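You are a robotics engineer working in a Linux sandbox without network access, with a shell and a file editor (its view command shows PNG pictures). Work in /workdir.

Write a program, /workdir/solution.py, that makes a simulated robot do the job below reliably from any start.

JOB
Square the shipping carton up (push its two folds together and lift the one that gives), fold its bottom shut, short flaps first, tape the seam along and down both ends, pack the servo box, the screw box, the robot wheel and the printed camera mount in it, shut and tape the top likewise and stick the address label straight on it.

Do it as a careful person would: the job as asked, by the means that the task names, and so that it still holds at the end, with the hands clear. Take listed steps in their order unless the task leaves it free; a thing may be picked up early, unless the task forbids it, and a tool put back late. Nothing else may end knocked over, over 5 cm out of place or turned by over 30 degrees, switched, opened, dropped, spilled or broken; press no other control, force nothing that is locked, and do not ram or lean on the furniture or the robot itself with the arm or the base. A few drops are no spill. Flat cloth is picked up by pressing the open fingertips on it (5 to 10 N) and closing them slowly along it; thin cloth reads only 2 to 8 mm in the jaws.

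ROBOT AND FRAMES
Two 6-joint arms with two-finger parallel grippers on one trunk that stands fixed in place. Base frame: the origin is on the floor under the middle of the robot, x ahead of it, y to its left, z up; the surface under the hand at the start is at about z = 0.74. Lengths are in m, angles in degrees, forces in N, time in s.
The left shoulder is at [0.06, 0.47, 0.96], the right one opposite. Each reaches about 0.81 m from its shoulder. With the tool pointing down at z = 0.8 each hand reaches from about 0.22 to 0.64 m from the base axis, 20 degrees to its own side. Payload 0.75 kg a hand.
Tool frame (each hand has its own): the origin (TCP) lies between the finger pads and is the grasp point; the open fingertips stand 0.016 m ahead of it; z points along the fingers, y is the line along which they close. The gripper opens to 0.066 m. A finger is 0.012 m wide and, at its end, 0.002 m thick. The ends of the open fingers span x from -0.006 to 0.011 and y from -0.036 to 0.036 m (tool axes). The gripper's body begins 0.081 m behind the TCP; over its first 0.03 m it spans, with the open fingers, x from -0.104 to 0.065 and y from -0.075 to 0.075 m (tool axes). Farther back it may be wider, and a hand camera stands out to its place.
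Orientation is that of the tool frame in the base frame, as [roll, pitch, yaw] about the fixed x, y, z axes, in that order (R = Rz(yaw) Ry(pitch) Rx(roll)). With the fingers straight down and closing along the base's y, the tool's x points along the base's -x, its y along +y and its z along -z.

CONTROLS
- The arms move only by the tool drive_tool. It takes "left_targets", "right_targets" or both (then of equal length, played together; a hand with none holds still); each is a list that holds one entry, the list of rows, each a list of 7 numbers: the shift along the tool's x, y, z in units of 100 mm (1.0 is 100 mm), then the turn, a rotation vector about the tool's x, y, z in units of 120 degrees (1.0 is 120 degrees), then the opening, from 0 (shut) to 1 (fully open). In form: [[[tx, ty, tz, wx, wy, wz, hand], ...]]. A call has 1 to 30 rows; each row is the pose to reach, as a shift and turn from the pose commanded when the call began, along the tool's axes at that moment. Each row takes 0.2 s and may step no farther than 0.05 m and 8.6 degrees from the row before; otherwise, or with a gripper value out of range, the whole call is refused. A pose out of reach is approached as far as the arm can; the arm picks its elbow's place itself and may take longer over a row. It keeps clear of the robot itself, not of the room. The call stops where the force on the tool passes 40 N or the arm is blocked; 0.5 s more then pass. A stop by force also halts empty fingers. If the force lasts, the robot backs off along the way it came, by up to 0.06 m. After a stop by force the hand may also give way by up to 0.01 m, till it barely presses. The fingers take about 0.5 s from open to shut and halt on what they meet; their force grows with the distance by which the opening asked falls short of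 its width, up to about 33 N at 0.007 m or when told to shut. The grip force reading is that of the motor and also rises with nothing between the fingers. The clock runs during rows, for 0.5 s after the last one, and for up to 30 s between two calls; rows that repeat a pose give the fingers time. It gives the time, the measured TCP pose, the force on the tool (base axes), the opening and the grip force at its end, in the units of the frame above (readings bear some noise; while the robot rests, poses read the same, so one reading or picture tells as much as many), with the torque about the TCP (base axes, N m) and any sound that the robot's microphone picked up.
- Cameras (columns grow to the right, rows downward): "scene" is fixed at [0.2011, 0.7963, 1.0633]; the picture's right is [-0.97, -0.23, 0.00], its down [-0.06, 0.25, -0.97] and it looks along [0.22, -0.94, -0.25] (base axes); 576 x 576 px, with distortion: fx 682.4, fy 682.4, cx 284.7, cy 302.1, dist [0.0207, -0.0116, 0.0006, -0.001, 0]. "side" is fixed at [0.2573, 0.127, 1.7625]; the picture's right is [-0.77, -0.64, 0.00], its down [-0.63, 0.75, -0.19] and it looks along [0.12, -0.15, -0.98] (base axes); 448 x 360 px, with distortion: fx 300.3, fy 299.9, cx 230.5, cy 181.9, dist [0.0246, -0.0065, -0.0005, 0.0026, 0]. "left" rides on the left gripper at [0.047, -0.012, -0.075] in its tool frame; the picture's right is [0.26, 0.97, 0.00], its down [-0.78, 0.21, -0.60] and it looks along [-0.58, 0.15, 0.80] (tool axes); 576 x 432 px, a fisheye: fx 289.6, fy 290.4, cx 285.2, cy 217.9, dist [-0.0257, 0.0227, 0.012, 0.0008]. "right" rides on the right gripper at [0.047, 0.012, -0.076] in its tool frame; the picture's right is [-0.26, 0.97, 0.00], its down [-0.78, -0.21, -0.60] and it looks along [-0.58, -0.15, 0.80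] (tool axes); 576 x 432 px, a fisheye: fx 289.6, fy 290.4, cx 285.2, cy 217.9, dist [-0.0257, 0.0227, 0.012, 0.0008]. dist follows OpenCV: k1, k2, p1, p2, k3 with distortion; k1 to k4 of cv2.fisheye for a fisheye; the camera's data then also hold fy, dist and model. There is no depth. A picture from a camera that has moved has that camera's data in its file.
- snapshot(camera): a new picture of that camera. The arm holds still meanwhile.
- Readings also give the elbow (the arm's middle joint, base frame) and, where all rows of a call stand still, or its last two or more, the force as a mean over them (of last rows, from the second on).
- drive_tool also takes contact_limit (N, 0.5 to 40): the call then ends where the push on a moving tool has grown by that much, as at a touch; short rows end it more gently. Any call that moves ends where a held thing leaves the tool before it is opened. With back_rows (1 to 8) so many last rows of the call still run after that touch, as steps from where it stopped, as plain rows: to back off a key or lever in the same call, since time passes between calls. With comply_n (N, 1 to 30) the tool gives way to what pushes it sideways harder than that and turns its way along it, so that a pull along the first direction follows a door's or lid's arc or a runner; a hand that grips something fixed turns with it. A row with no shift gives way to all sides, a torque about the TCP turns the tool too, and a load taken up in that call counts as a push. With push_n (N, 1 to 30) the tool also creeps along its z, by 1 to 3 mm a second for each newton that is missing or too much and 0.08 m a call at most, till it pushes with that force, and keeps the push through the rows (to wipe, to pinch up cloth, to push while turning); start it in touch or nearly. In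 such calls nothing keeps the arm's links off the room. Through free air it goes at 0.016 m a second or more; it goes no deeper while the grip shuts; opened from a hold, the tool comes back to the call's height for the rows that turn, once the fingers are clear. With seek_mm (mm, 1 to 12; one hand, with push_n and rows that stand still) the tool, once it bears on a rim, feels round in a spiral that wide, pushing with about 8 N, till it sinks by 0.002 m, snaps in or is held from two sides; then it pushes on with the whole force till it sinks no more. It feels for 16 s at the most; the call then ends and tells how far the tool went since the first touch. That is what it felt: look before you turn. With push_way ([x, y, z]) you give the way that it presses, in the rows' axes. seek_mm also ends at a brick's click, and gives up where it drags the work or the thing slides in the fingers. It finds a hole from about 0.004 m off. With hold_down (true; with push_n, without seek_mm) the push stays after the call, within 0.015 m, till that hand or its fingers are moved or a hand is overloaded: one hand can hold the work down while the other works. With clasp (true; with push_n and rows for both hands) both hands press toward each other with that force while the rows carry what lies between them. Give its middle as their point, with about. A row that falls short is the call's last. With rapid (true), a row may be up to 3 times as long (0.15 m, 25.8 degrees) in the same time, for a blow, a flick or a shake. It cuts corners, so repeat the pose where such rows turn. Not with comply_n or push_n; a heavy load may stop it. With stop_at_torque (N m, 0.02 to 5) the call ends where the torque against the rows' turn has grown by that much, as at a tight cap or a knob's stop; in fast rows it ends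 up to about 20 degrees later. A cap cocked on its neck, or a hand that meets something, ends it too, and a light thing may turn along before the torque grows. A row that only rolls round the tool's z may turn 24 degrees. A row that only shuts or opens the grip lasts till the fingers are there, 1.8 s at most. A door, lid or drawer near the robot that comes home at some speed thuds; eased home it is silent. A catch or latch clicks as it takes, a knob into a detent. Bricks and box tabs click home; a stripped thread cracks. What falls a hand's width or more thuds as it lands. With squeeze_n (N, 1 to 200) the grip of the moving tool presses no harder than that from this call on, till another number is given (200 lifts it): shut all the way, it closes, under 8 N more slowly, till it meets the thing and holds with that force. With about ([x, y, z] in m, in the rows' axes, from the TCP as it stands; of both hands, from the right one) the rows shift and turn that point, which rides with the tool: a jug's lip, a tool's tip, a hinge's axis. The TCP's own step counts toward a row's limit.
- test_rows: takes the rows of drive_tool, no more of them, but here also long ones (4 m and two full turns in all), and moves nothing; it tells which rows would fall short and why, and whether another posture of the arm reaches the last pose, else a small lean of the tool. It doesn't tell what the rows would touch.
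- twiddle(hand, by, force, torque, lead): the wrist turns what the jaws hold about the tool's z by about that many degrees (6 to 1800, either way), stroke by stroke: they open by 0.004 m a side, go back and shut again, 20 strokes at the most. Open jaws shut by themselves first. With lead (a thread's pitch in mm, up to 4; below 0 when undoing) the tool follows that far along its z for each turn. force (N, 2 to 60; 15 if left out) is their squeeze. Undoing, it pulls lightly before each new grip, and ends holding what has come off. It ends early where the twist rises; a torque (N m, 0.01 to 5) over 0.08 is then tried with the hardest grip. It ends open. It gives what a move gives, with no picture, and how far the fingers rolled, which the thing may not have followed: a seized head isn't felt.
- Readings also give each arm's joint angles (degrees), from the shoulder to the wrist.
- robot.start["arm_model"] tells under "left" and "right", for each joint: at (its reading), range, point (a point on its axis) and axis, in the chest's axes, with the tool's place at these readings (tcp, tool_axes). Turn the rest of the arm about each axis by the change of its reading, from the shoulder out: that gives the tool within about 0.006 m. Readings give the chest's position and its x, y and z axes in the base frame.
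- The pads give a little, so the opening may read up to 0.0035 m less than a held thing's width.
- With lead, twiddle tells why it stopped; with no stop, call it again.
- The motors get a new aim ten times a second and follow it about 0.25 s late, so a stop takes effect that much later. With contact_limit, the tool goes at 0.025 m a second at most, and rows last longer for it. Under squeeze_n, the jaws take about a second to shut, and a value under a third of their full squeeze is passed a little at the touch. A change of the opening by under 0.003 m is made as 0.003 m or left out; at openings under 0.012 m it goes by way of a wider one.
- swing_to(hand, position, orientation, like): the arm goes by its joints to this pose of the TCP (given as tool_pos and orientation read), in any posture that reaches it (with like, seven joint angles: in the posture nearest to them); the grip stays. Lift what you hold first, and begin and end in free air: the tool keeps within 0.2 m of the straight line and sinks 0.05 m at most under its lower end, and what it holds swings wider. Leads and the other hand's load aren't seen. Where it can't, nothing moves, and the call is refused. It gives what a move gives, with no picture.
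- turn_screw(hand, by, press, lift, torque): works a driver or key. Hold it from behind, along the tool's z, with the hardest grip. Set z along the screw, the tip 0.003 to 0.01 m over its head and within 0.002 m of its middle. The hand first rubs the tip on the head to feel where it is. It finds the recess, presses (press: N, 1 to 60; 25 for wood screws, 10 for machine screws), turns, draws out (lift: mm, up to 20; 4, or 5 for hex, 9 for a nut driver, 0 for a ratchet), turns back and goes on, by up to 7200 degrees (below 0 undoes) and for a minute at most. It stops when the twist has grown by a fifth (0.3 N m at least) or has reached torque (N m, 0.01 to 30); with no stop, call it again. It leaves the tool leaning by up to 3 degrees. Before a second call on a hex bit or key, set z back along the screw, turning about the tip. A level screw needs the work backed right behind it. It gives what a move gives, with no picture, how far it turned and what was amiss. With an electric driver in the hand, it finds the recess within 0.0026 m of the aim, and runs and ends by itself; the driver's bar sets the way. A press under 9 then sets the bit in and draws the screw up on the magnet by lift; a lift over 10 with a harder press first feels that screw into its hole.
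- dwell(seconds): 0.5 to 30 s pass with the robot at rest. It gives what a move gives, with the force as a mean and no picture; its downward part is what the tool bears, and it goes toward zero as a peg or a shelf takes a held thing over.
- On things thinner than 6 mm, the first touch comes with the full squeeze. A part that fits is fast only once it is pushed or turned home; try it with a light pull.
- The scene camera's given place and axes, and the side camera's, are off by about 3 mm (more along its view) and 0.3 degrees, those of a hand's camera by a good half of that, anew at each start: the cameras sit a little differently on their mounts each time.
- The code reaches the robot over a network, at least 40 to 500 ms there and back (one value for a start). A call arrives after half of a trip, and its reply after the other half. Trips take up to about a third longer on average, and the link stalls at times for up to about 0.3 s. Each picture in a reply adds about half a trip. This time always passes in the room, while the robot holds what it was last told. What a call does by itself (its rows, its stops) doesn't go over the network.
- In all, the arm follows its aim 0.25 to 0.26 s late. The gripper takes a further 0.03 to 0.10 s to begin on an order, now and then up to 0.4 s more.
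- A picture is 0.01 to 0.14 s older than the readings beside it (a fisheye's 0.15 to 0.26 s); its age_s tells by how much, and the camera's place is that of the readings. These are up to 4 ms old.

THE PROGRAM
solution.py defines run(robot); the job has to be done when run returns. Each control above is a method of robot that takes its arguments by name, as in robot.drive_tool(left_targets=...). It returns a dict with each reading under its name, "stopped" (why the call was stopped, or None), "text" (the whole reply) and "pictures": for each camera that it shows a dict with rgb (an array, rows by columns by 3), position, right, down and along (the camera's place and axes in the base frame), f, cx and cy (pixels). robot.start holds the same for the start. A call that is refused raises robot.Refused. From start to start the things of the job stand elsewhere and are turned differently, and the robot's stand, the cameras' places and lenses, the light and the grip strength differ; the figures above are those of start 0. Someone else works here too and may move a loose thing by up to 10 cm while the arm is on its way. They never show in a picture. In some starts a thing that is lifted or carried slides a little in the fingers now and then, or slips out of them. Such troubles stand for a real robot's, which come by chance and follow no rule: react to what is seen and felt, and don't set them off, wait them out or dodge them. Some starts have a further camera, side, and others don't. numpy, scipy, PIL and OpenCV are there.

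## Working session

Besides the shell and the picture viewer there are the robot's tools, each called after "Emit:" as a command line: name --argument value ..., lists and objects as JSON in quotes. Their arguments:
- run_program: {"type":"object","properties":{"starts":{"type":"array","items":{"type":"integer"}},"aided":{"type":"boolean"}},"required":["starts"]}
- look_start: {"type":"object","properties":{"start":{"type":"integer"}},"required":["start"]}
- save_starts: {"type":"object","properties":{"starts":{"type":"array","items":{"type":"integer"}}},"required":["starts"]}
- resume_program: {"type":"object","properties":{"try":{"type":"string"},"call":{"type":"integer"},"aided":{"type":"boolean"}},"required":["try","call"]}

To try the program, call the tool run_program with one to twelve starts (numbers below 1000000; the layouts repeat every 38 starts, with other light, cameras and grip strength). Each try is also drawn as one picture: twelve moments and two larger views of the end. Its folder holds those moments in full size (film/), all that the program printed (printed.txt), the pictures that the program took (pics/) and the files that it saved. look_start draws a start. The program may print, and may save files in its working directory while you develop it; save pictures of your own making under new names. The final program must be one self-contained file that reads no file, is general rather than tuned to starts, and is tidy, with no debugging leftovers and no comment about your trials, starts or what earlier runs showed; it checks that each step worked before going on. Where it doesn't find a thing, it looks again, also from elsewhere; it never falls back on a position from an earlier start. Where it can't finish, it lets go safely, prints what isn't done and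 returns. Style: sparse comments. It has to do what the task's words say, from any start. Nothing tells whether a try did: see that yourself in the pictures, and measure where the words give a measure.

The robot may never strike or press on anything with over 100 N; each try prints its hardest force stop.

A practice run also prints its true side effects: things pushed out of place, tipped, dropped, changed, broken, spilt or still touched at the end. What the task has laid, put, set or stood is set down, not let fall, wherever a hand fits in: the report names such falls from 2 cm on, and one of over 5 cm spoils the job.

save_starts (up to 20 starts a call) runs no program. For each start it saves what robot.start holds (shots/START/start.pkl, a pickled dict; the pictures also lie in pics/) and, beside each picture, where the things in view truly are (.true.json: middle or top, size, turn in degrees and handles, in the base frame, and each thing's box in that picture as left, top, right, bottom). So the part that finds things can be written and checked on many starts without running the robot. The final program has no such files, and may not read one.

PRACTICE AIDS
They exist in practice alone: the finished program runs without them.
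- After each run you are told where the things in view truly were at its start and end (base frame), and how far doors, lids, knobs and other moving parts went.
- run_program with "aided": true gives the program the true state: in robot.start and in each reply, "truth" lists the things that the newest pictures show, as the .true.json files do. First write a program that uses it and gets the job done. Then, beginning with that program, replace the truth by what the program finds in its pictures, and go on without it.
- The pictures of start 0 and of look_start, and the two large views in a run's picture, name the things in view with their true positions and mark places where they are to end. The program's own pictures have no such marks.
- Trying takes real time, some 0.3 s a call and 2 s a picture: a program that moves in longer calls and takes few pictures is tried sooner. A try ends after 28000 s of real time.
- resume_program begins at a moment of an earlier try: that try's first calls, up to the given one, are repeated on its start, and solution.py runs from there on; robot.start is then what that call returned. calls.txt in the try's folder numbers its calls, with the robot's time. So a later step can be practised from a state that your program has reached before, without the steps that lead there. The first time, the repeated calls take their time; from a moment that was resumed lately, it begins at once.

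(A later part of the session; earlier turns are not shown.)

```bash
cd /workdir; cat src/job1.py | sed -n 1,165p; sed -n 1,40p src/job2.py; cat src/main_dev.py | sed -n 1,120p
```

```text
# ------------------------------------------------------------------ the job

SURVEY = (((0.34, 0.10, 1.03, -25, 95), (0.32, -0.47, 1.05, 0, 95)), ((0.33, 0.24, 1.05, -10, 102), (0.36, -0.22, 1.06, 0, 104)),
          ((0.42, 0.14, 1.0, -90, 62), (0.42, -0.33, 1.0, 90, 66)), ((0.30, 0.12, 1.02, -10, 66), (0.30, -0.25, 1.02, 5, 68)))
FARTHER = (((0.33, 0.02, 1.02, -50, 80), (0.33, -0.58, 1.03, -20, 85)), ((0.42, 0.3, 1.03, -20, 85), (0.38, -0.1, 1.02, 40, 80)))
OVER_GUN = ((0.36, -0.22, 1.06, 0, 104), (0.42, -0.32, 1.02, -90, 62), (0.32, -0.44, 1.05, 0, 92), (0.36, -0.6, 1.04, -15, 88),
            (0.4, -0.66, 1.0, 70, 62))
HIGH = 1.05


def posed(x, y, z, azimuth, dip):
    return vec(x, y, z), pointing(azimuth, dip)


class Bench:
    """Knows where the things lie, and moves the items and the flat carton about."""

    def __init__(self, robot):
        self.bot = Robot(robot)
        self.left, self.right = self.arms = self.bot.arms
        self.items, self.gun, self.label = {}, None, None
        self.tube = self.box = self.depth = None
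        self.taped = self.shut = self.astray = False
        self.slid = 0.0

    @property
    def flat(self):
        return self.tube[:3]

    @property
    def dock(self):
        """Where the left hand lays an item for the right hand."""
        return vec(self.front + 0.05, (self.site if self.box is None else self.box)[1] + 0.18)

    @property
    def height(self):
        """The height at which the hands pass over the carton."""
        lying = 0.97 if self.tube is not None and self.tube[3] > 10 else 0.9
        return lying if self.box is None else max(lying, TABLE + self.depth + 0.18)

    def views(self, stations, arms=None):
        shots = []
        for station in stations:
            paths = {arm: [posed(x, y, max(z, self.height + 0.01), *way)] for arm, (x, y, z, *way) in zip(arms or self.arms, station)}
            self.bot.travel(paths, 0, OPEN)
            shots += [self.bot.look(arm) for arm in paths]
        return shots

    def survey(self):
        every = []
        for stations in (SURVEY, FARTHER, SURVEY):
            every += self.views(stations)
            shots = {arm: [shot for shot in every if shot.arm is arm] for arm in self.arms}
            for arm in self.arms:
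                arm.white = np.median([shot.white for shot in shots[arm]], 0)
                dark = np.max([shot.light for shot in shots[arm]], 0) < -0.6
                arm.fingers = cv2.dilate(dark.astype(np.float32), np.ones((5, 5)))
                for shot in shots[arm]:
                    shot.balance(arm.white)
                    shot.fingers = arm.fingers
            faults = calibrate(self.arms, shots)
            if faults is None:
                continue
            for arm, found in zip(self.arms, faults):
                arm.recalibrate(found)
            carton, label, gun = find_flat(every), find_label(every), find_gun(every)
            items = {name: find_item(every, name) for name in ITEMS}
            if not any(place is None for place in (carton, label, gun, *items.values())):
                self.tube, self.label, self.gun, self.items = np.r_[carton, 0], label, gun, items
                self.front, self.end = find_rims(every)
                return self.choose_site()
        raise Failed('the carton, the items, the label and the tape gun were not all found')

    def fixtures(self):
        """The robot's stand, the feeder with its label and the tape gun."""
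        return [solid(0, 0, 0, (0.36, 1.4, 0.1)),
                solid(*self.label, (0.122, 0.122, 0.078), 0.026), solid(*self.label, (*LABEL, 0.028), above=0.05),
                solid(*self.gun, (0.13, 0.03, 0.048), -0.09, -0.018), solid(*self.gun, (0.07, 0.104, 0.058), 0.036, 0.01),
                solid(*self.gun, (0.104, 0.07, 0.058), 0.036, 0.01), solid(*self.gun, (0.07, 0.06, 0.058), 0.12, -0.033)]

    def loose(self, but=None):
        return [solid(*place, ITEMS[name][1]) for name, place in self.items.items() if name != but]

    def watch(self, target, arms=None, wide=1.0):
        """Pictures of a spot from both sides."""
        paths = {}
        for arm in arms or self.arms:
            azimuth = bearing(target - shoulder(arm.side))
            options = [(target - wide * far * slant(heading(azimuth + k), dip), pointing(azimuth + k, dip + 10))
                       for dip in (62, 52, 42, 72, 32) for k in (0, -20, 20) for far in (0.24, 0.3)]
            paths[arm] = [next((pose for pose in options if arm.ease([pose]) > 12 and pose[0][2] > target[2] + 0.15),
                               max(options, key=lambda pose: arm.ease([pose])))]
        self.bot.travel(paths, self.height, OPEN)
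        return [self.bot.look(arm) for arm in paths]

    def rest(self, *arms):
        poses = {arm: posed(0.3, 0.36 * arm.side, HIGH, -25 * arm.side, 85) for arm in arms}
        paths = {arm: [pose] for arm, pose in poses.items() if norm(arm.goal[0] - pose[0]) > 0.02}
        if paths:
            self.bot.travel(paths, HIGH, OPEN)

    def other(self, arm):
        return self.right if arm is self.left else self.left

    def follow(self, paths, step, gain=0.5):
        """Goes from pose to pose, correcting on the way; gives up where a hand is held up."""
        for poses in zip(*paths.values()):
            self.bot.move({arm: [pose] for arm, pose in zip(paths, poses)}, step=step, insist=1)
            if min(arm.short[2] for arm in paths) < -0.03:
                return
            for arm in paths:
                arm.correct(gain)

    def withdraw(self, paths):
        """Takes the strain off the hands at the first pose of their paths before they go on, so that nothing comes along."""
        for arm in paths:
            arm.trim = np.zeros(6)
        self.bot.move({arm: path[:1] for arm, path in paths.items()}, step=0.02, insist=1)
        self.bot.settle(*paths, within=0.005, tries=1)
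        self.bot.move({arm: path[1:] for arm, path in paths.items()}, step=0.025, insist=1)

    def choose_site(self):
        """Where the carton is to stand: in reach of both hands, with room to be turned."""
        def cost(p):
            return abs(p[1] + 0.14) + abs(p[0] - 0.35) + 5 * max(0, 0.15 - clearance(p[None], self.fixtures()))
        spots = grid((min(self.front + 0.1, 0.39), 0.45), (-0.25, -0.09), 0.005).reshape(-1, 3)
        self.site = np.r_[min(spots, key=cost)[:2], -82]

    def opening(self, place, slack=1.0):
        """How the left hand leans if the carton can be opened and stood up from this place, else None."""
        solids = self.fixtures()
        spread = flat_print(place)
        if spread[:, 0].max() > max(0.59, flat_print(self.flat)[:, 0].max()) or place[0] < self.front + 0.075 * slack:
            return None
        fars = [far_fold(place, square) for square in (0, 45, 90)]
        back = 0.015 * heading(place[2])
        if min(clearance(spread, solids), clearance(spread + 0.06 * Z, solids) - 0.004) < 0.01 * slack - 0.004:
            return None
        if clearance(hand_points(fars + [moved(fars[0], back)], 0), solids) < 0.012 * slack:
            return None
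        if self.right.ease(fars) < 16 * slack:
            return None
        if any(clearance(footprint(*(place + (self.site - place) * t), 0.22, 0.252 - 0.07 * t), solids) < 0.012 * slack for t in (0.3, 0.6)):
            return None
        for skew in sorted((0, -12, -24), key=lambda skew: -min(self.left.ease([near_fold(place, skew)]), 19)) + [12]:
            low = near_fold(place, skew)
            if self.left.ease([low]) > 14 * slack and clearance(hand_points([low, moved(low, -back)], 0), solids) > 0.015 * slack:
                for dip in (55, 45, 35):
                    if self.left.ease([near_fold(place, skew, dip, raised) for raised in (0, 25, 52)]) > 10 * slack:
                        return (skew, dip) if self.left.ease(standing_up(self.left, place, self.site, ON_FLAPS)) > 7 * slack else None
        return None

    def choose_flat(self):
        """The place nearest to where the flat carton lies from which it can be opened."""
        if self.opening(self.flat, 0.8):
            return self.flat
        places = [vec(x, y, yaw) for x in np.arange(0.3, 0.47, 0.015) for y in np.arange(-0.27, 0.03, 0.015) for yaw in range(-115, -59, 5)]
        places.sort(key=lambda place: norm((place - self.flat) * (1, 1, 0.003)))
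        for slack in (1.3, 1.0, 0.8, 0.6):
            for place in places:
                if self.opening(place, slack):
                    return place
        raise Failed('there is no room to open the carton')

    def body(self):
        if self.box is None:
            return solid(*self.flat, (0.366, 0.252, 0.01), WIDE / 2)
        near, far = 0.082 - FLAP * np.sin(np.radians(np.minimum(self.box[4::2], 0)))
        return solid(*self.box[:3], (0.222, near + far, 0.18), 0, (far - near) / 2)

    def obstacles(self, but=None):
        return self.fixtures() + self.loose(but) + [self.body()]

    def grade(self, arm, poses, opening, solids):
        """One where the arm is at ease in these poses and the hand well clear, below zero where they are impossible."""
        ease = arm.ease(poses) / 12
        return min(ease, clearance(hand_points(poses, opening), solids) / 0.012 - 0.2, 1) if ease > 0 else -1

    def plan_shift(self, arm, name, targets):
        """The grade, grip and target with which an item is moved best."""
        best, around_it = (-1, None, None), self.obstacles(name)
        for grasp in grasps(name):
            pose, lean = holding(self.items[name], grasp), abs(grasp[1] - 90) / 200 + 0.3 * (grasp[2] > 0.055)
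            first = self.grade(arm, [hover(pose), pose], OPEN, around_it)
            for k, target in enumerate(targets):
                if first - lean - k / 500 <= max(best[0], 0):
                    break
                pose = holding(target, grasp)
                second = self.grade(arm, [hover(pose), pose], grasp[2] + 0.012, around_it)
                best = max(best, (min(first, second) - lean - k / 500, grasp, target), key=lambda plan: plan[0])
        return best

    def search(self, name):
        for wide in (1.0, 1.3):
            place = find_item(self.watch(vec(*self.items[name][:2], TABLE), wide=wide), name, around(self.items[name], 0.2 * wide))
            if place is not None:
                break
        else:
            place = find_item(self.views(SURVEY + FARTHER), name, WHOLE_TOP)
        if place is None:
            raise Failed('the %s is not to be found' % name)
        self.items[name] = place
        self.rest(*self.arms)


def _wrap(cls, name, after=None):
    old = getattr(cls, name)
    def new(self, *a, **k):
        r = old(self, *a, **k)
        say(name, *(after(self, r, *a) if after else ()))
        return r
    setattr(cls, name, new)


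_best_fit = best_fit
def best_fit(*a, **k):
    f = _best_fit(*a, **k)
    say('fit', iv(f.x * np.r_[1000, 1000, np.ones(len(f.x) - 2)]), 'share %.2f' % f.share, *state())
    return f


_move = Robot.move
def _moved(self, ways, *a, **k):
    r = _move(self, ways, *a, **k)
    self.moved = list(ways)
    if self.heard.strip() and not self.loud: say('~', self.heard.strip()[7:], gun_state(JOB).split('ro')[-1])
    if getattr(self, 'loud', False) and not k.get('spin') == 8: hands('')
    return r
Robot.move = _moved


def stages(job, todo, ck=None):
    import traceback
    if ck: restore(job, '/workdir/runs/%s/ck_%s.pkl' % ck)
    for name, step in todo:
        for k in range(TRIES):
            try:
                if k: job.let_go(); job.review()
                step()
                mark(job, name)
                break
            except Exception as e:
                say('FAILED', repr(e), *[l.strip()[20:] for l in traceback.format_exc().split('\n') if 'line' in l][-4:] * (not isinstance(e, Failed) or 'reach [' in repr(e) or 'way of' in repr(e) or 'slipped' in repr(e)))
                if k == 0: mark(job, 'failed_' + name)
                if k + 1 == TRIES or not isinstance(e, Failed): return print('FAILED', repr(e))
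    job.let_go()


TRIES = 6


def true_rim(job):
    top, u, w = job.rim(); c = truth().get('shipping carton')
    if not c: return top, u, w
    u = heading(c['yaw']) * np.sign(heading(c['yaw']) @ u); w = np.cross(Z, u); f = np.array(c['centre'])
    return f + w * 0.0769 * np.sign((top - f) @ w) + TALL / 2 * Z, u, w


def gun_state(job):
    from scipy.optimize import least_squares
    g = truth().get('red tape gun')
    if not g or not job.right.weight: return ''
    p, R = job.right.pose
    c, h, H = np.array(g['centre']), np.array(g['handles'][0]), np.column_stack([Z, Y, -X])
    def held(x):
        G = R @ turn(Y, x[2]) @ turn(X, x[3]) @ H
        return p - G @ (GUN_GRIP + vec(x[0], 0, x[1])) + R[:, 1] * x[4], G
    def res(x):
        o, G = held(x)
        return np.r_[(o - c) / 0.001, (o + G @ vec(-0.094, -0.018, 0) - h) / 0.001, x / vec(0.02, 0.02, 20, 20, 0.003)]
    G = held(least_squares(res, np.zeros(5), x_scale=[0.01, 0.01, 5, 5, 0.01]).x)[1]
    ro = c + G @ vec(0.141, -0.05, 0); top, u, w = true_rim(job); B = np.column_stack([u, w, Z]); g = B.T @ G
    return 'n %s/%s ro %s phi %.0f/%.0f' % (iv(R.T @ (ro - p) * 1000), iv(job.right.nose * 1000), iv((ro - top - 0.003 * Z) @ B * 1000), math.degrees(math.atan2(-g[2, 0], -g[0, 0])), math.degrees(math.asin(g[2, 2])))


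_hands = hands
def hands(tag=''):
    _hands(tag + ' ' + (gun_state(JOB) if 'JOB' in globals() else ''))
_jinit = Job.__init__
def _jstart(self, robot):
    _jinit(self, robot)
    global JOB
    JOB = self
Job.__init__ = _jstart
for _n in ('fold_short', 'bend_long', 'crease', 'fold_long', 'hold_shut', 'take_gun', 'lay_gun', 'tape', 'stand', 'spread', 'tip_over'):
    _wrap(Job, _n, lambda s, r, *a: state())
_wrap(Job, 'lower', lambda s, r, *a: (a[0], r, iv(s.right.short * 1000), iv(s.box * np.r_[1000, 1000, np.ones(6)]), *state()))
_least = least_tape
def least_tape(*a):
    r = _least(*a); say('least_tape %.2f' % r); return r
_tape = Job.tape
def _taping(self):
    truth(['scene']); r = _tape(self); truth(['scene']); return r
Job.tape = _taping
_see_roller = Job.see_roller
def _sr(self, *a):
    r = _see_roller(self, *a)
    if not r: say('NO ROLLER', a)
    truth(['scene'] * 0)
    return r
Job.see_roller = _sr
def label_state():
    T = truth(['scene']); l, c = T.get('address label'), T.get('shipping carton')
    if not l or not c: return (l and iv(np.array(l['centre']) * 1000),)
    top, u, w = true_rim(JOB)
    return 'label', iv((np.array(l['centre']) - top) @ np.column_stack([u, w, Z]) * 1000), 'yaw %.0f' % wrap(l['yaw'] - c['yaw'] - 90, 180), l['foot_top_z']
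for _n in ('take_label', 'lay_label', 'smooth_label'):
    _wrap(Job, _n, lambda s, r, *a: (r, *label_state()))
for _n in ('bend', 'drag', 'nudge', 'search'):
    _wrap(Job, _n, lambda s, r, *a: ())
def item_state(s, r, arm, name, grasp, *a):
    t = truth().get(name.replace('camera', 'printed camera'))
    return arm.name[0], name[:5], r, grasp[:2], iv(s.items[name] * (1000, 1000, 1)), t and iv(np.array(t['centre']) * 1000)
for _n in ('pick', 'shift'):
    _wrap(Job, _n, item_state)
def gun_truth():
    g = truth().get('red tape gun')
    return g and '%s %.0f tilt %s' % (iv(np.array(g['centre']) * 1000), g['yaw'], g.get('tilt'))
_fallen = find_fallen
def find_fallen(shots):
    r = _fallen(shots); say('fallen', r if r is None else iv(r * (1000, 1000, 1, 1)), 'true', gun_truth()); return r
for _n in ('topple', 'retrieve_gun'):
    _wrap(Job, _n, lambda s, r, *a: (gun_truth(),))
```

```bash
cd /workdir; cat src/plan.py src/room.py; cat src/job6.py
```

```text
# ----------------------------------------------------------------- planning

def grasps(name):
    """Turn against the item, dip and width of each grip on two opposite sides."""
    colour, size = ITEMS[name]
    turns = range(0, 360, 30) if colour == 'orange' else (90, 270) if colour == 'yellow' else (0, 180, 90, 270)
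    return [(k, dip, size[0] if k % 180 else size[1]) for k in turns for dip in (90, 78, 66, 54, 42, 102, 114)
            if size[0] < 0.06 or k % 180 == 0]


def holding(place, grasp):
    return vec(place[0], place[1], TABLE + 0.021), pointing(place[2] + grasp[0], grasp[1])


def hover(pose, by=0.1):
    return pose[0] + by * unit(Z - pose[1][:, 2]), pose[1]


def moved(pose, by):
    return (pose[0] + by, *pose[1:])


def edge_on(tip, azimuth, dip, across=None):
    """Shut fingers with the flat of their tip ahead, the camera towards the robot."""
    return by_tip(tip, frame(slant(heading(azimuth), dip), x=heading(wrap(azimuth + 90, 180) + 180 if across is None else across)))


def by_pad(spot, azimuth, dip, gap):
    """Open fingers, one over the other, with the end of the lower one's pad at a spot."""
    p, R = edge_on(spot, azimuth, dip)
    return p + R[:, 1] * np.sign(R[2, 1]) * gap / 2, R, gap


def near_fold(place, skew, dip=55, raised=0.0):
    """The left hand at the fold that stays down; raised turns that fold up about the front wall's other end."""
    tip = vec(place[0], place[1], TABLE + 0.001) + heading(place[2]) * (LONG / 2 - 0.003 - LONG * cos(raised)) + Z * LONG * sin(raised)
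    return edge_on(tip, place[2] + skew, 55 + (dip - 55) * raised / 50)


def far_fold(place, square):
    """The right hand with the edge of its tip in the fold that rises."""
    tip = vec(place[0], place[1], TABLE + 0.0077) + heading(place[2]) * (LONG / 2 + 0.003 + WIDE * cos(square))
    return edge_on(tip + Z * (WIDE - 0.017) * sin(square), place[2] + 180, 70)


def stand_path(start, end, depth, along, dip):
    """The left hand on the upper flap while the tube turns from its front wall onto the end that is depth from its middle."""
    path = []
    for t in np.linspace(0, 1, 10):
        x, y, yaw = start[:3] + (end - start[:3]) * t
        u, tip = heading(yaw), 90 * t
        centre = vec(x, y, TABLE + 0.0785 * cos(tip) + depth * sin(tip))
        path.append((centre + turn(u, 90 - tip) @ (along * u + 0.0769 * heading(yaw + 90) + 0.115 * Z),
                     turn(u, min(90 - tip, 72)) @ pointing(yaw, dip)))
    return path


def standing_up(arm, start, end, depth):
    return max((stand_path(start, end, depth, *grip) for grip in ((-0.04, 50), (-0.055, 50), (-0.055, 42), (-0.055, 57), (-0.06, 35))),
               key=lambda path: min(arm.ease(path), 14))


def pressing(side, places, spot, dip):
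    """An open hand on one spot of the flat carton at each of its places."""
    tips = [vec(x, y, TABLE + 0.009) + turn(Z, yaw) @ vec(*spot, 0) for x, y, yaw in places]
    azimuth = bearing(tips[0] + tips[-1] - 2 * shoulder(side)) - (places[0][2] + places[-1][2]) / 2
    return [by_tip(tip, pointing(azimuth + place[2], dip)) for tip, place in zip(tips, places)]


def on_label(end, yaw, dip, skew):
    """The left hand on the faces of the label's end, which slopes down by dip."""
    R = turn(heading(yaw + 90), dip) @ frame(heading(yaw + skew), x=heading(yaw + skew - 90))
    return by_tip(end + 0.013 * slant(heading(yaw), dip), R)


SLOTS = {'servo box': (-0.03, 1), 'screw box': (-0.025, -1), 'robot wheel': (0.045, -1), 'camera mount': (0.035, 1)}
ROUND_ABOUT = 'robot wheel', 'camera mount'


# ---------------------------------------------------------------- clearance

def solid(x, y, yaw, size, ahead=0.0, aside=0.0, above=0.0):
    """An upright cuboid on or over the table: its centre, axes and half size."""
    axes = turn(Z, yaw)
    return vec(x, y, TABLE) + axes @ vec(ahead, aside, above + size[2] / 2), axes, vec(*size) / 2


def clearance(points, solids):
    return min((np.linalg.norm(np.maximum(np.abs((points - centre) @ axes) - half, 0), axis=1).min()
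                for centre, axes, half in solids), default=1.0)


def hand_points(poses, opening):
    fingers = [(x, s * (opening / 2 + out), z) for s in (1, -1) for x in (-0.006, 0.008)
               for out, z in ((0.002, TIP), (0.008, -0.01), (0.016, -0.035), (0.026, -0.06))]
    rail = [(x, y, z) for x in (-0.03, 0.022) for y in (-0.075, -0.04, 0, 0.04, 0.075) for z in (-0.081, -0.105)]
    bracket = [(x, y, z) for y in (-0.021, 0.021) for x, z in ((-0.065, -0.085), (-0.104, -0.098), (-0.104, -0.135))]
    camera = [(0.065, y, z) for y in (-0.025, 0.025) for z in (-0.078, -0.11)]
    own = np.array(fingers + rail + bracket + camera)
    return np.concatenate([pose[0] + own @ pose[1].T for pose in poses])


def footprint(x, y, yaw, length, width, ahead=0.0):
    u, w = np.meshgrid(np.linspace(-0.5, 0.5, 13) * length + ahead, np.linspace(-0.5, 0.5, 9) * width)
    return vec(x, y, TABLE + 0.005) + np.outer(u, heading(yaw)) + np.outer(w, heading(yaw + 90))


def flat_print(place):
    return footprint(*place, 0.366, 0.252, WIDE / 2)


def by_tip(tip, R):
    return tip - TIP * R[:, 2], R

    def cage(self, by, shift):
        """Paths on which the open hands, each astride one of two opposite upright edges, turn the carton and shift it."""
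        def path(arm, corner, dip, follow):
            poses, home = [], 120 if arm is self.left else -100
            turning = [(0.003, 0, t) for t in np.linspace(0, 1, 7)]
            for out, up, t in [(0.021, 0.06, 0), (0.021, 0.016, 0), *turning, (0.025, 0, 1), (0.025, 0.06, 1)]:
                yaw = self.box[2] + by * t
                away = yaw + corner
                tip = top + t * shift + turn(Z, yaw) @ (np.sign(heading(corner)) * (0.1085, 0.0785, 0)) + (out - 0.033) * heading(away)
                lean = away + np.clip((1 - follow) * wrap(home - away), -32, 32)
                poses.append(by_tip(tip + (up - 0.035) * Z, frame(slant(-heading(lean), dip), y=heading(away - 90))))
            return poses

        top, plans = self.rim()[0], []
        for corner in (45, 135, 225, 315):
            if abs(wrap(self.box[2] + by / 2 + corner - 120)) < 65:
                best = {arm: max(((self.grade(arm, poses, OPEN, self.fixtures()), poses) for dip in dips for follow in (1, 0.6, 0.2)
                                  for poses in [path(arm, corner + 90 - 90 * arm.side, dip, follow)]), key=lambda plan: plan[0])
                        for arm, dips in ((self.left, (55, 63, 47)), (self.right, (68, 76, 60)))}
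                plans.append((min(grade for grade, _ in best.values()), {arm: poses for arm, (_, poses) in best.items()}))
        return max(plans, key=lambda plan: plan[0])

    def turn_box(self, yaw, about=False):
        """Turns the standing carton to a direction, or by half a turn more, and brings it back to the site."""
        for _ in range(8):
            by, shift = yaw - 180 * about - self.box[2], flat(self.site - self.box[:3])
            if abs(by) < 6 and norm(shift) < 0.022:
                self.box[2] += 180 * about
                return
            for strokes in (1, 2, 3, 4):
                grade, paths = self.cage(by / strokes, shift)
                if grade > 0.6 and abs(by) < 100 * strokes:
                    break
            self.bot.travel(paths, self.height, OPEN)
            self.bot.settle(*self.arms, within=0.004, tries=1)
            self.bot.move({arm: path[1:2] for arm, path in paths.items()}, step=0.015)
            if min(arm.short[2] for arm in self.arms) > -0.012:
                self.follow({arm: path[2:-2] for arm, path in paths.items()}, 0.014, 0.3)
                self.withdraw({arm: path[-2:] for arm, path in paths.items()})
            guess = self.box + np.r_[shift[:2], by / strokes, np.zeros(5)]
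            self.see_box(guess, (guess + self.box) / 2, self.box)
        raise Failed('the carton could not be turned')

    def tip_over(self):
        """Clasps the end walls by their upper near corners and lays the carton on its far wall, the open end towards the robot."""
        def at(arm, spot, roll, force=0.0, out=0.0):
            way = u * arm.side
            spot = spot - (0.108 + out) * way
            p, R, gap = by_pad(spot, bearing(way), 55, OPEN)
            return spot + turn(u, -roll) @ (p - spot), turn(u, -roll) @ R, gap, force * way

        if self.tube is not None:
            return
        self.turn_box(-83)
        top, u, w = self.rim()
        corner = top - 0.06 * w - 0.02 * Z
        edge = flat(top) + (self.front + 0.025 + 0.105 * abs(u[0]) - top[0]) / w[0] * w + TABLE * Z
        reach = math.hypot(0.138, corner[2] - TABLE)
        arc = [(edge + reach * (sin(a) * w + cos(a) * Z), roll) for a, roll in ((6, 17), (16, 15), (26, 9), (36, 3), (44, -2), (50, -4))]
        lifted, hanging, end = (corner + 0.045 * Z, -17), (edge + (reach + 0.008) * Z, 16), arc[-1][0]
        self.bot.travel({arm: [at(arm, corner + 0.04 * Z, -20, 0, 0.02)] + [at(arm, *spot) for spot in [(corner, -20), hanging] + arc]
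                         for arm in self.arms}, self.height, OPEN)
        self.bot.move({arm: [at(arm, corner, -20, 0, 0.015)] for arm in self.arms})
        self.bot.settle(*self.arms)
        self.tube = np.r_[(edge + (ON_FLAPS + 0.015) * w)[:2], self.box[2], 90]
        self.bot.move({arm: [at(arm, corner, -20, force) for force in (0, 4, 8, 8)] for arm in self.arms}, step=0.008)
        for _ in range(3):
            for spot, roll in [lifted, hanging] + arc:
                went = self.bot.move({arm: [at(arm, spot, roll, 8)] for arm in self.arms}, step=0.01)
                if not went or max(arm.short[2] for arm in self.arms) < -0.011:
                    lifted = vec(*spot[:2], hanging[0][2] + 0.008), 16  # its lower edge came down too far out
                    break
            else:
                break
        self.bot.move({arm: [at(arm, end, -4), at(arm, end, -4, 0, 0.022), (), at(arm, end + 0.06 * Z, 0, 0, 0.027)]
                       for arm in self.arms}, step=0.015)
        self.see_carton()
        if self.tube is None:
            raise Failed('the carton did not tip over')

    def stowing(self, name, height=0.0):
        """The right hand with an item over its place in the carton, leaning so that it keeps off the flaps."""
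        (top, u, w), (along, side) = self.rim(), SLOTS[name]
        end = np.sign(along)
        R = turn(w, -6 * end) @ turn(u, 13 * side) @ pointing(bearing(-end * u), 90)
        along = np.interp(height, (0.035, 0.05), (along, end * min(abs(along), 0.03)))
        return flat(top) + along * u + 0.032 * side * w + (TABLE + 0.038 + height) * Z, R

    def lower(self, name):
        """Brings the held item down into the carton; False if something is in the way."""
        arm = self.right
        for height in (0.09, 0.075, 0.062, 0.05, 0.035, 0.018, 0):
            self.bot.move({arm: [self.stowing(name, height)]}, step=0.02)
            if arm.pose[0][2] > self.stowing(name, height)[0][2] + 0.012:
                return False
            self.bot.settle(arm, within=0.003, tries=int(height in (0.09, 0.035)))
        return True

    def upright_grip(self, name, place, solids):
        """The grade of the right hand's best grip from straight above, across the item's narrow side, and that grip."""
        grips = [grasp for grasp in grasps(name) if grasp[1] == 90 and (grasp[0] % 180 == 0 or name in ROUND_ABOUT)]
        return max((self.grade(self.right, [holding(place, grasp), hover(holding(place, grasp))], OPEN, solids), grasp)
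                   for grasp in grips)

    def convey(self, name):
        """Brings an item to the dock, within the right hand's reach, or first clears the dock of other items or of the carton."""
        spots = [np.r_[self.dock + (dx, dy), yaw] for dy in (0, -0.015, 0.015) for dx in (0, 0.03, 0.06, -0.012) for yaw in range(0, 360, 30)]
        if self.box[1] > -0.155 and all(self.upright_grip(name, spot, [self.body()])[0] < 0.35 for spot in spots):
            self.site[1] = -0.166
            return self.centre(0)
        solids = self.obstacles(name)
        spots = [spot for spot in spots if clearance(footprint(*spot, *ITEMS[name][1][:2]), solids) > 0.01]
        grades = [self.upright_grip(name, spot, solids)[0] for spot in spots]
        spots = [spot for spot, grade in zip(spots, grades) if grade > max(0.6 * max(grades), 0.1)]
        if not spots:
            name = min(self.items, key=lambda other: norm(self.items[other][:2] - self.dock) + (other == name))
            spots = self.parking(self.left, name, footprint(*self.dock, 0, 0.2, 0.1))
        grade, grasp, target, arm = max(((*self.plan_shift(arm, name, spots), arm) for arm in self.arms), key=lambda plan: plan[0])
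        if grade <= 0:
            return self.unblock(name)
        self.shift(arm, name, grasp, target)

    def unblock(self, name):
        """Makes way for an item that no hand can take: moves the carton or a neighbour aside, or else pushes the item itself."""
        place, aside = self.items[name], max(-0.2, self.gun[1] + 0.2)
        if place[1] < self.box[1] + 0.22 and self.site[1] > aside:
            self.site[1] = aside
            return self.centre(0)
        spare = np.r_[footprint(*place, 0.18, 0.18), footprint(*self.dock, 0, 0.1, 0.1)]
        for other, there in self.items.items():
            if other != name and norm((there - place)[:2]) < 0.11:
                grade, grasp, target = self.plan_shift(self.left, other, self.parking(self.left, other, spare))
                if grade > 0:
                    return self.shift(self.left, other, grasp, target)
        self.nudge(name)

    def stow(self, name):
        arm, (grade, grasp) = self.right, self.upright_grip(name, self.items[name], self.obstacles(name))
        if grade <= 0 or not self.pick(arm, name, grasp):
            return
        self.bot.travel({arm: [self.stowing(name, 0.16), self.stowing(name)]}, self.height)
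        if self.lower(name):
            self.loosen(arm, 0.013)
        above = arm.pose[0][2] - self.stowing(name)[0][2]
        self.bot.move({arm: [self.stowing(name, height) for height in (0.035, 0.05, 0.16) if height > above]}, step=0.025, insist=1)
        if arm.width:
            self.put_down(arm, arm.origin, self.height)
        self.see_box(self.box)

    def stowed(self, name):
        """Whether an item shows on the carton's floor, seen from straight above."""
        self.rest(self.left)
        self.bot.travel({self.right: [self.stowing(name, 0.2)]}, self.height, OPEN)
        place, score = spot_item([self.bot.look(self.right)], name, around(self.box, 0.11))
        top, u, w = self.rim()
        return score > 0.15 and (np.abs((place - top)[:2] @ np.c_[u, w][:2]) < (LONG / 2, WIDE / 2)).all()

    def pack(self, name):
        for _ in range(7):
            self.spread()
            if self.stowed(name):
                del self.items[name]
                return None if self.items else self.choose_site()
            if self.upright_grip(name, self.items[name], self.obstacles(name))[0] < 0.3:
                self.convey(name)
                self.see_box(self.box)
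            self.stow(name)
        raise Failed('the %s could not be packed' % name)
```

```bash
cd /workdir; sed -n 1,60p dry2.py; grep -n "ITEMS" src/*.py | head -5; grep -n "ITEMS = " -A4 src/*.py; grep -n "def restore" -A22 src/dbg.py; ls runs/098_start192 runs/099_start192/pics | head -80; cat src/bot.py | sed -n 1,252p
```

```text
# dry2.py SEED N : displaced items at packing time, idealised effects
import sys, time, copy
from tools import *
class Bot:
    def __init__(s, job): s.job = job
    def travel(s, *a, **k): pass
    def settle(s, *a, **k): pass
    def move(s, ways, **k):
        (arm, path), = ways.items(); arm.goal = arm.pose
        if len(path) > 2: s.job.pushed = [p[0] + TIP * p[1][:, 2] for p in path[:-1]]
        return True
class Dry(Job):
    def spread(s): pass
    def rest(s, *a): pass
    def see_box(s, *a): pass
    def stowed(s, name): return name == s.inside
    def centre(s, within=0.028):
        if norm(s.site[:2] - s.box[:2]) >= within: s.box[:2] = s.site[:2]; s.steps.append('box')
    def shift(s, arm, name, grasp, target):
        s.items[name] = target; s.steps.append(arm.name[0] + ':' + name[:3]); return True
    def stow(s, name):
        if s.upright_grip(name, s.items[name], s.obstacles(name))[0] > 0: s.inside = name
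    def search(s, name):
        a, b = s.pushed[0], s.pushed[-1]; way = unit(flat(b - a)); place = s.items[name]
        half = ITEMS[name][1][:2] / 2; depth = min(half / np.maximum(np.abs([way @ heading(place[2]), way @ heading(place[2] + 90)]), 1e-3))
        s.items[name] = np.r_[(b + (depth + 0.002) * way)[:2], place[2]]; s.steps.append('nudge%d' % bearing(way))
def case(seed):
    if seed >= 9000:
        run = [f.split('/')[1] for f in sorted(glob.glob('runs/0[789]*/ck_upright.pkl')) if int(f.split('start')[1].split('/')[0]) % 38 == 2][-1]
        b = job_from(run, 'upright'); b.__class__ = Dry; b.bot = Bot(b); b.steps, b.inside, b.tube = [], None, None
        b.box = vec(0.367, -0.142, -93, 90, -31, 0, -38, 0)
        b.items = {'servo box': vec((0.416, 0.46)[seed % 2], 0.038, -89), 'screw box': vec(0.334, 0.222, 131), 'robot wheel': vec(0.41, 0.24, 140), 'camera mount': vec(0.422, 0.129, 142)}
        return run, b, 'servo box'
    rng = np.random.default_rng(seed)
    by = {int(f.split('start')[1].split('/')[0]) % 38: f.split('/')[1] for f in sorted(glob.glob('runs/0[89]*/ck_upright.pkl'))}
    run = by[rng.choice(sorted(by))]; b = job_from(run, 'upright'); b.__class__ = Dry; b.bot = Bot(b); b.steps, b.inside = [], None
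    b.box = np.r_[b.site[:2] + rng.normal(0, 0.006, 2), -90 + rng.normal(0, 4), 90, -32, 0, -38, 0]; b.tube = None
    k = rng.choice(4, p=[0.4, 0.25, 0.2, 0.15]); name = list(ITEMS)[k]
    for n in list(ITEMS)[:k]: del b.items[n]
    base = b.dock if rng.random() < 0.6 else b.items[name][:2]
    for _ in range(200):
        place = np.r_[base + rng.uniform(0.04, 0.1) * heading(rng.uniform(0, 360))[:2], rng.choice([-90, 90]) + rng.normal(0, 35)]
        walls = solid(*b.box[:3], (0.222, 0.16, 0.18))
        if place[0] > b.front + 0.03 and place[1] < b.end - 0.03 and place[0] < 0.6 and clearance(footprint(*place, *ITEMS[name][1][:2]), b.fixtures() + b.loose(name) + [walls]) > 0.006: break
    b.items[name] = place
    return run, b, name
if __name__ == '__main__':
    seeds = [int(s) for s in sys.argv[1].split(',')] if ',' in sys.argv[1] else range(int(sys.argv[1]), int(sys.argv[2])); bad = []
    for seed in seeds:
        run, b, name = case(seed); first = b.items[name].copy(); t = time.time(); why = ''
        for _ in range(2):
            try: b.pack(name); why = ''; break
            except Failed as e: why = str(e)[-12:]
        if why: bad.append(seed)
        if why or len(b.steps) > 2 or ',' in sys.argv[1]: print(seed, int(run.split('start')[1]) % 38, name[:5], iv(first * (1000, 1000, 1)), *b.steps[:7], why, '%.0fs' % (time.time() - t), flush=True)
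    print('bad', len(bad), 'of', len(seeds), ','.join(map(str, bad)))
src/job1.py:69:            items = {name: find_item(every, name) for name in ITEMS}
src/job1.py:84:        return [solid(*place, ITEMS[name][1]) for name, place in self.items.items() if name != but]
src/job2.py:74:        _, width, height = ITEMS[name][1]
src/job2.py:215:            names = [name for name, place in self.items.items() if clearance(busy, [solid(*place, ITEMS[name][1])]) < 0.015
src/job2.py:239:        free = (place for place in places if clearance(spare, [solid(*place, ITEMS[name][1])]) > 0.016 and self.handy(name, place))
src/shapes.py:6:ITEMS = {'servo box': ('blue', vec(0.068, 0.046, 0.028)), 'screw box': ('green', vec(0.056, 0.040, 0.032)),
src/shapes.py-7-         'robot wheel': ('orange', vec(0.053, 0.053, 0.022)), 'camera mount': ('yellow', vec(0.048, 0.036, 0.035))}
src/shapes.py-8-LABEL, LABEL_Z, LABEL_ASIDE = vec(0.114, 0.076), 0.815, 0.032
src/shapes.py-9-GUN_Z = TABLE + 0.029
src/shapes.py-10-ON_FLAPS, ON_BOTTOM = 0.126, 0.054
72:def restore(job, path):
73-    arms, own, BOT.calls, BOT.last = _pickle.load(open(path, 'rb'))
74-    for a in job.arms:
75-        vars(a).update(arms[a.name])
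76-    for a in job.arms:
77-        vars(a).setdefault('width', 0.0); vars(a).setdefault('origin', None)
78-    if 'taped' not in own:
79-        name = path.split('ck_')[1][:-4]
80-        own = {k: v for k, v in own.items() if k not in ('flat', 'height', 'body')}
81-        own['taped'] = name not in ('survey', 'square', 'stood', 'folded')
82-        own['box' if name in ('survey', 'square', 'tipped') else 'tube'] = None
83-    own.setdefault('shut', False); own.pop('dock', 0); vars(job).update(own)
84-
85-
86-def state():
87-    T = truth()
88-    c = T.get('shipping carton')
89-    return (c and '(%s %.0f)' % (iv(np.array(c['centre']) * 1000), c['yaw']), ' '.join('%s=%.0f' % (''.join(w[0] for w in k.split()), t['now']) for k, t in sorted(T.items()) if 'now' in t and abs(t['now']) > 1.5 and k not in ('back wall', 'right wall')))
90-
91-
92-def hands(tag=''):
93-    c, parts = state()
94-    say(tag, *('%s %s F %s g%.0f' % (a.name[0], iv(a.short * 1000), iv(a.force), a.gap * 1000) for a in getattr(BOT, 'moved', BOT.arms)[-1 if BOT.loud == 1 else 0:]),
runs/098_start192:
calls.txt
ck_failed_folded2.pkl
ck_failed_servo.pkl
ck_packed.pkl
ck_screw.pkl
ck_servo.pkl
ck_wheel.pkl
film
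film.png
log.jsonl
pics
printed.txt
say.txt
solution.py

runs/099_start192/pics:
698_left.json
698_left.png
699_right.json
699_right.png
701_left.json
701_left.png
702_right.json
702_right.png
704_left.json
704_left.png
705_right.json
705_right.png
707_left.json
707_left.png
708_right.json
708_right.png
710_left.json
710_left.png
711_right.json
711_right.png
713_left.json
713_left.png
714_right.json
714_right.png
716_left.json
716_left.png
717_right.json
717_right.png
733_left.json
733_left.png
734_right.json
734_right.png
737_right.json
737_right.png
739_right.json
739_right.png
741_left.json
741_left.png
742_right.json
742_right.png
745_right.json
745_right.png
748_left.json
748_left.png
750_left.json
750_left.png
757_scene.json
757_scene.png
766_left.json
766_left.png
767_right.json
767_right.png
770_right.json
770_right.png
772_right.json
772_right.png
778_scene.json
778_scene.png
791_left.json
791_left.png
792_right.json
792_right.png
795_right.json


# -------------------------------------------------------------------- arms

YIELD = vec(0.65, 0.121, 0.095, 0.35, 0.3, 1.0)
DRAG, DRAG_PER_TORQUE = vec(0.13, 0.17, 0.46, 0.17, 0.2, 0.25), vec(0, 0.07, 0, 0.3, 0, 0)
FAULTS = np.r_[1.2, 0.3, 0.3, 3.0, 2.0, 3.0, [0.002] * 3, [0.003] * 3, [0.005] * 3]
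OPEN, TIP = 0.066, 0.016
FREE = np.zeros(3)


def between(a, b, t):
    return (a[0] + (b[0] - a[0]) * t, a[1] @ spun(rotvec(a[1].T @ b[1]) * t), *(u + (v - u) * t for u, v in zip(a[2:], b[2:])))


class Arm:
    """One arm in true coordinates: it allows for its joints' offsets, sag and friction."""

    def __init__(self, side, reply):
        self.side, self.name = side, 'left' if side == LEFT else 'right'
        self.faults, self.way = 0 * FAULTS, np.zeros(6)
        self.white = self.fingers = None
        self.carry()
        self.read(reply)
        self.opening = self.gap
        self.rest()

    def carry(self, width=0.0, origin=None, nose=FREE, weight=0.0):
        self.width, self.origin, self.nose, self.weight = width, origin, nose, weight

    def read(self, reply):
        R = Rot.from_euler('xyz', reply[self.name + '_orientation'], degrees=True).as_matrix()
        self.reading = vec(*reply[self.name + '_tool_pos']), R
        rough = np.delete(vec(*reply[self.name + '_joint angles']), 2)
        fine = follow(self.side, rough, *self.reading)
        self.angles = fine if fine is not None and np.abs(fine - rough).max() < 0.3 else rough
        self.gap, self.force = reply[self.name + '_finger_gap'], vec(*reply[self.name + '_ft_force'])

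    def rest(self):
        """Goes on from where the arm stands. What it is told there is known only roughly until its next swing."""
        self.sent, self.goal, self.aim = self.reading, self.pose, self.q
        self.trim, self.push, self.adrift = np.zeros(6), FREE, True

    def recalibrate(self, faults):
        self.aim, self.faults = self.aim + (faults - self.faults)[:6], faults
        self.goal = self.posed(self.aim)

    def posed(self, q):
        p, R = forward(self.side, q)
        return p + self.faults[12:], R

    def solve(self, q, p, R):
        return follow(self.side, q, p - self.faults[12:], R)

    @property
    def q(self):
        return self.angles + self.faults[:6]

    @property
    def pose(self):
        return self.posed(self.q)

    @property
    def short(self):
        return self.goal[0] - self.pose[0]

    def command(self, p, R, push):
        """What to send so that the tool comes to a pose and pushes there with a force."""
        q = self.solve(self.aim, p, R)
        if q is None or margin(q) < min(-2, margin(self.aim) - 1.5):
            raise Failed('the %s hand cannot reach %s' % (self.name, np.round(p, 2)))
        self.way = np.clip(self.way + (q - self.aim) / 0.15, -1, 1)
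        self.trim = self.trim * math.exp(-norm(q - self.aim) / 150)
        self.aim, self.goal, self.push = q, (p, R), push
        load = torques(self.side, q, [(push, self.nose), (self.weight * Z, self.nose / 2)])
        q = q - self.faults[:6] + YIELD * load + self.way * (DRAG + DRAG_PER_TORQUE * np.abs(load)) + self.trim
        q[2] = max(q[2], 13)
        return forward(self.side, q)

    def correct(self, gain=1.0, most=6.0):
        error = self.aim - self.q
        error[np.abs(error) < 0.1] = 0
        self.way = np.where(error * self.way < 0, np.sign(error), self.way)
        self.trim = np.clip(self.trim + gain * error, -most, most)

    def postures(self, poses):
        return postures(self.side, [(pose[0] - self.faults[12:], pose[1]) for pose in poses])

    def ease(self, poses):
        return max((least for _, least in self.postures(poses)), default=-np.inf)

    def highest(self, q, height):
        """The pose over that of a posture, up to a height and leaning as little as may be, that the arm reaches from it."""
        def ease(*poses):
            return min(self.postures([(p, R), *poses]), key=lambda found: norm(wrap(found[0] - q)), default=(q, -np.inf))[1]

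        p, R = self.posed(q)
        axis, least = np.cross(p - shoulder(self.side), Z), min(ease() - 1, 4)
        poses = ((vec(p[0], p[1], z), turn(axis, lean) @ R) for z in np.arange(height, p[2], -0.02) for lean in range(0, 41, 8))
        return next((pose for pose in poses if ease(pose) > least), (p, R))


class Robot:
    def __init__(self, robot):
        self.api = robot
        self.left, self.right = self.arms = Arm(LEFT, robot.start), Arm(RIGHT, robot.start)
        self.heard = ''

    def take(self, reply):
        for arm in self.arms:
            arm.read(reply)
        self.heard += ' '.join(line for line in reply['text'].split('\n') if line.startswith('heard')) + ' '
        return reply

    def move(self, ways, step=0.04, spin=7.0, insist=0, **options):
        """Takes each arm through its waypoints (place, axes, opening, push); None keeps a value. False if stopped."""
        now = {arm: (*arm.goal, arm.opening, arm.push) for arm in ways}
        rows = []
        for k in range(max(map(len, ways.values()))):
            then = {}
            for arm, way in ways.items():
                point = (tuple(way[min(k, len(way) - 1)]) + (None,) * 4)[:4]
                then[arm] = tuple(old if new is None else new for old, new in zip(now[arm], point))
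            n = math.ceil(max(max(norm(then[arm][0] - now[arm][0]) / step, angle_between(then[arm][1], now[arm][1]) / spin,
                                  norm(then[arm][3] - now[arm][3]) / 4, 0.5) for arm in ways) - 1e-6)
            rows += [{arm: between(now[arm], then[arm], (i + 1) / n) for arm in ways} for i in range(n)]
            now = then
        self.heard = ''
        for _ in range(insist + 1):
            kept = {arm: dict(vars(arm)) for arm in ways}
            try:
                orders = [{arm: (*arm.command(p, R, push), gap) for arm, (p, R, gap, push) in row.items()} for row in rows]
            except Failed:
                for arm in ways:
                    vars(arm).update(kept[arm])
                raise
            rows = rows[self.play(orders, **options):]
            if not rows:
                return True
        return False

    def play(self, orders, **options):
        """Sends the orders in steps that the controls accept; gives how many of them were carried out."""
        last = {arm: (*arm.sent, arm.opening) for arm in self.arms}
        steps = []
        for k, order in enumerate(orders):
            order = {**last, **order}
            n = math.ceil(max(max(norm(order[arm][0] - last[arm][0]) / 0.0495, angle_between(order[arm][1], last[arm][1]) / 8.5, 1)
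                              for arm in last))
            steps += [(k, {arm: between(last[arm], order[arm], (i + 1) / n) for arm in last}) for i in range(n)]
            last = order
        size = math.ceil(len(steps) / math.ceil(len(steps) / 30))
        for i in range(0, len(steps), size):
            part, targets = steps[i:i + size], {}
            for arm in last:
                p0, R0 = arm.sent
                targets[arm.name + '_targets'] = [[
                    [*map(float, R0.T @ (p - p0) * 10), *map(float, np.degrees(rotvec(R0.T @ R)) / 120), float(np.clip(gap / OPEN, 0, 1))]
                    for p, R, gap in (row[arm] for _, row in part)]]
            reply = self.take(self.api.drive_tool(**targets, **options))
            row = re.search(r'stopped in row (\d+)', reply['text'])
            k, reached = part[min(int(row[1]), len(part)) - 1 if row else -1]
            for arm in last:
                *arm.sent, arm.opening = reached[arm]
            if not self.went(reply):
                return k
        return len(orders)

    def went(self, reply):
        """Whether a move ran to its end. A lost load is a failure."""
        halted = [arm for arm in self.arms if reply['stopped'] or arm.name + ' hand out of reach' in reply['text']]
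        for arm in halted:
            arm.rest()
        for arm in self.arms:
            if arm.width and (arm.gap < arm.width - 0.008 or arm.name + ' hand): the held thing left' in (reply['stopped'] or '')):
                arm.carry()
                raise Failed('something slipped out of the %s hand' % arm.name)
        return not halted

    def settle(self, *arms, within=0.002, tries=2):
        for _ in range(tries):
            off = [arm for arm in arms if norm(arm.short) > within]
            if off:
                for arm in off:
                    arm.correct()
                self.move({arm: [()] for arm in off})

    def grip(self, arm, opening, **options):
        return self.move({arm: [(None, None, opening)] * 2}, **options)

    def wait(self, seconds):
        self.take(self.api.dwell(seconds=seconds))

    def swing(self, arm, q):
        if margin(q) < -2:
            return False
        kept = dict(vars(arm))
        arm.aim, arm.trim = q, np.zeros(6)
        p, R = arm.command(*arm.posed(q), FREE)
        try:
            reply = self.take(self.api.swing_to(hand=arm.name, position=p.tolist(), like=np.insert(q, 2, 0).tolist(),
                                                orientation=Rot.from_matrix(R).as_euler('xyz', degrees=True).tolist()))
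        except self.api.Refused:
            vars(arm).update(kept)
            return False
        arm.sent, arm.adrift = (p, R), False
        return self.went(reply)

    def route(self, arm, path, height, opening):
        """Waypoints to the start of a path in a posture that suits it; where only a swing gets there, the arm swings now."""
        p, R = path[0][:2]
        first = arm.highest(arm.aim, height)
        if arm.adrift and self.move({arm: [first]}):
            self.swing(arm, arm.aim)
        for q, least in sorted(arm.postures(path), key=lambda k: -min(k[1], 14) - k[1] / 100 - 4 * (k[0][4] * arm.aim[4] > 0)):
            if least < -5:
                break
            last = arm.highest(q, height)
            q0, q1, start, end = arm.solve(arm.aim, *first), arm.solve(q, *last), first[0], last[0]
            shares = np.linspace(0, 1, math.ceil(max(norm(end - start) / 0.04, np.abs(q1 - q0).max() / 7, 1)) + 1)[1:]
            bowed = [(*arm.posed(q0 + (q1 - q0) * t), opening) for t in shares]
            straight = [(start + (end - start) * t, pose[1], opening) for t, pose in zip(shares, bowed)]
            level = [(vec(*bow[0][:2], pose[0][2]), *pose[1:]) for bow, pose in zip(bowed, straight)]
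            for way in (straight, bowed, level):
                if joins(arm, [first] + way, q1) and min(pose[0][2] for pose in way) > min(start[2], end[2]) - 0.02:
                    return [first] + way + [(p, R, opening)]
            self.move({arm: [first]})
            if self.swing(arm, q1):
                return [(p, R, opening)]
        raise Failed('the %s hand cannot reach %s' % (arm.name, np.round(p, 2)))

    def travel(self, paths, height, opening=None):
        """Brings each arm to the start of its path by way of a safe height."""
        ways = {arm: self.route(arm, path, height, opening) for arm, path in paths.items()}
        longest = max(map(len, ways.values()))
        ways = {arm: way[:-1] + (way[-2:-1] or [()]) * (longest - len(way)) + way[-1:] for arm, way in ways.items()}
        if not self.move(ways, step=0.045, spin=8) and any(norm(arm.pose[0] - path[0][0]) > 0.012 for arm, path in paths.items()):
            raise Failed('something is in the way of the hands')

    def look(self, arm):
        shot = Shot(self.api.snapshot(camera=arm.name)['pictures'][arm.name], arm.white, arm)
        shot.fingers = arm.fingers if arm.gap > 0.06 else None
        return shot


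def joins(arm, way, end):
    q = arm.aim
    for pose in way:
        q = arm.solve(q, *pose[:2])
        if q is None or margin(q) < 2 or abs(q[4]) < 8:
            return False
    return np.abs(q - end).max() < 20
```

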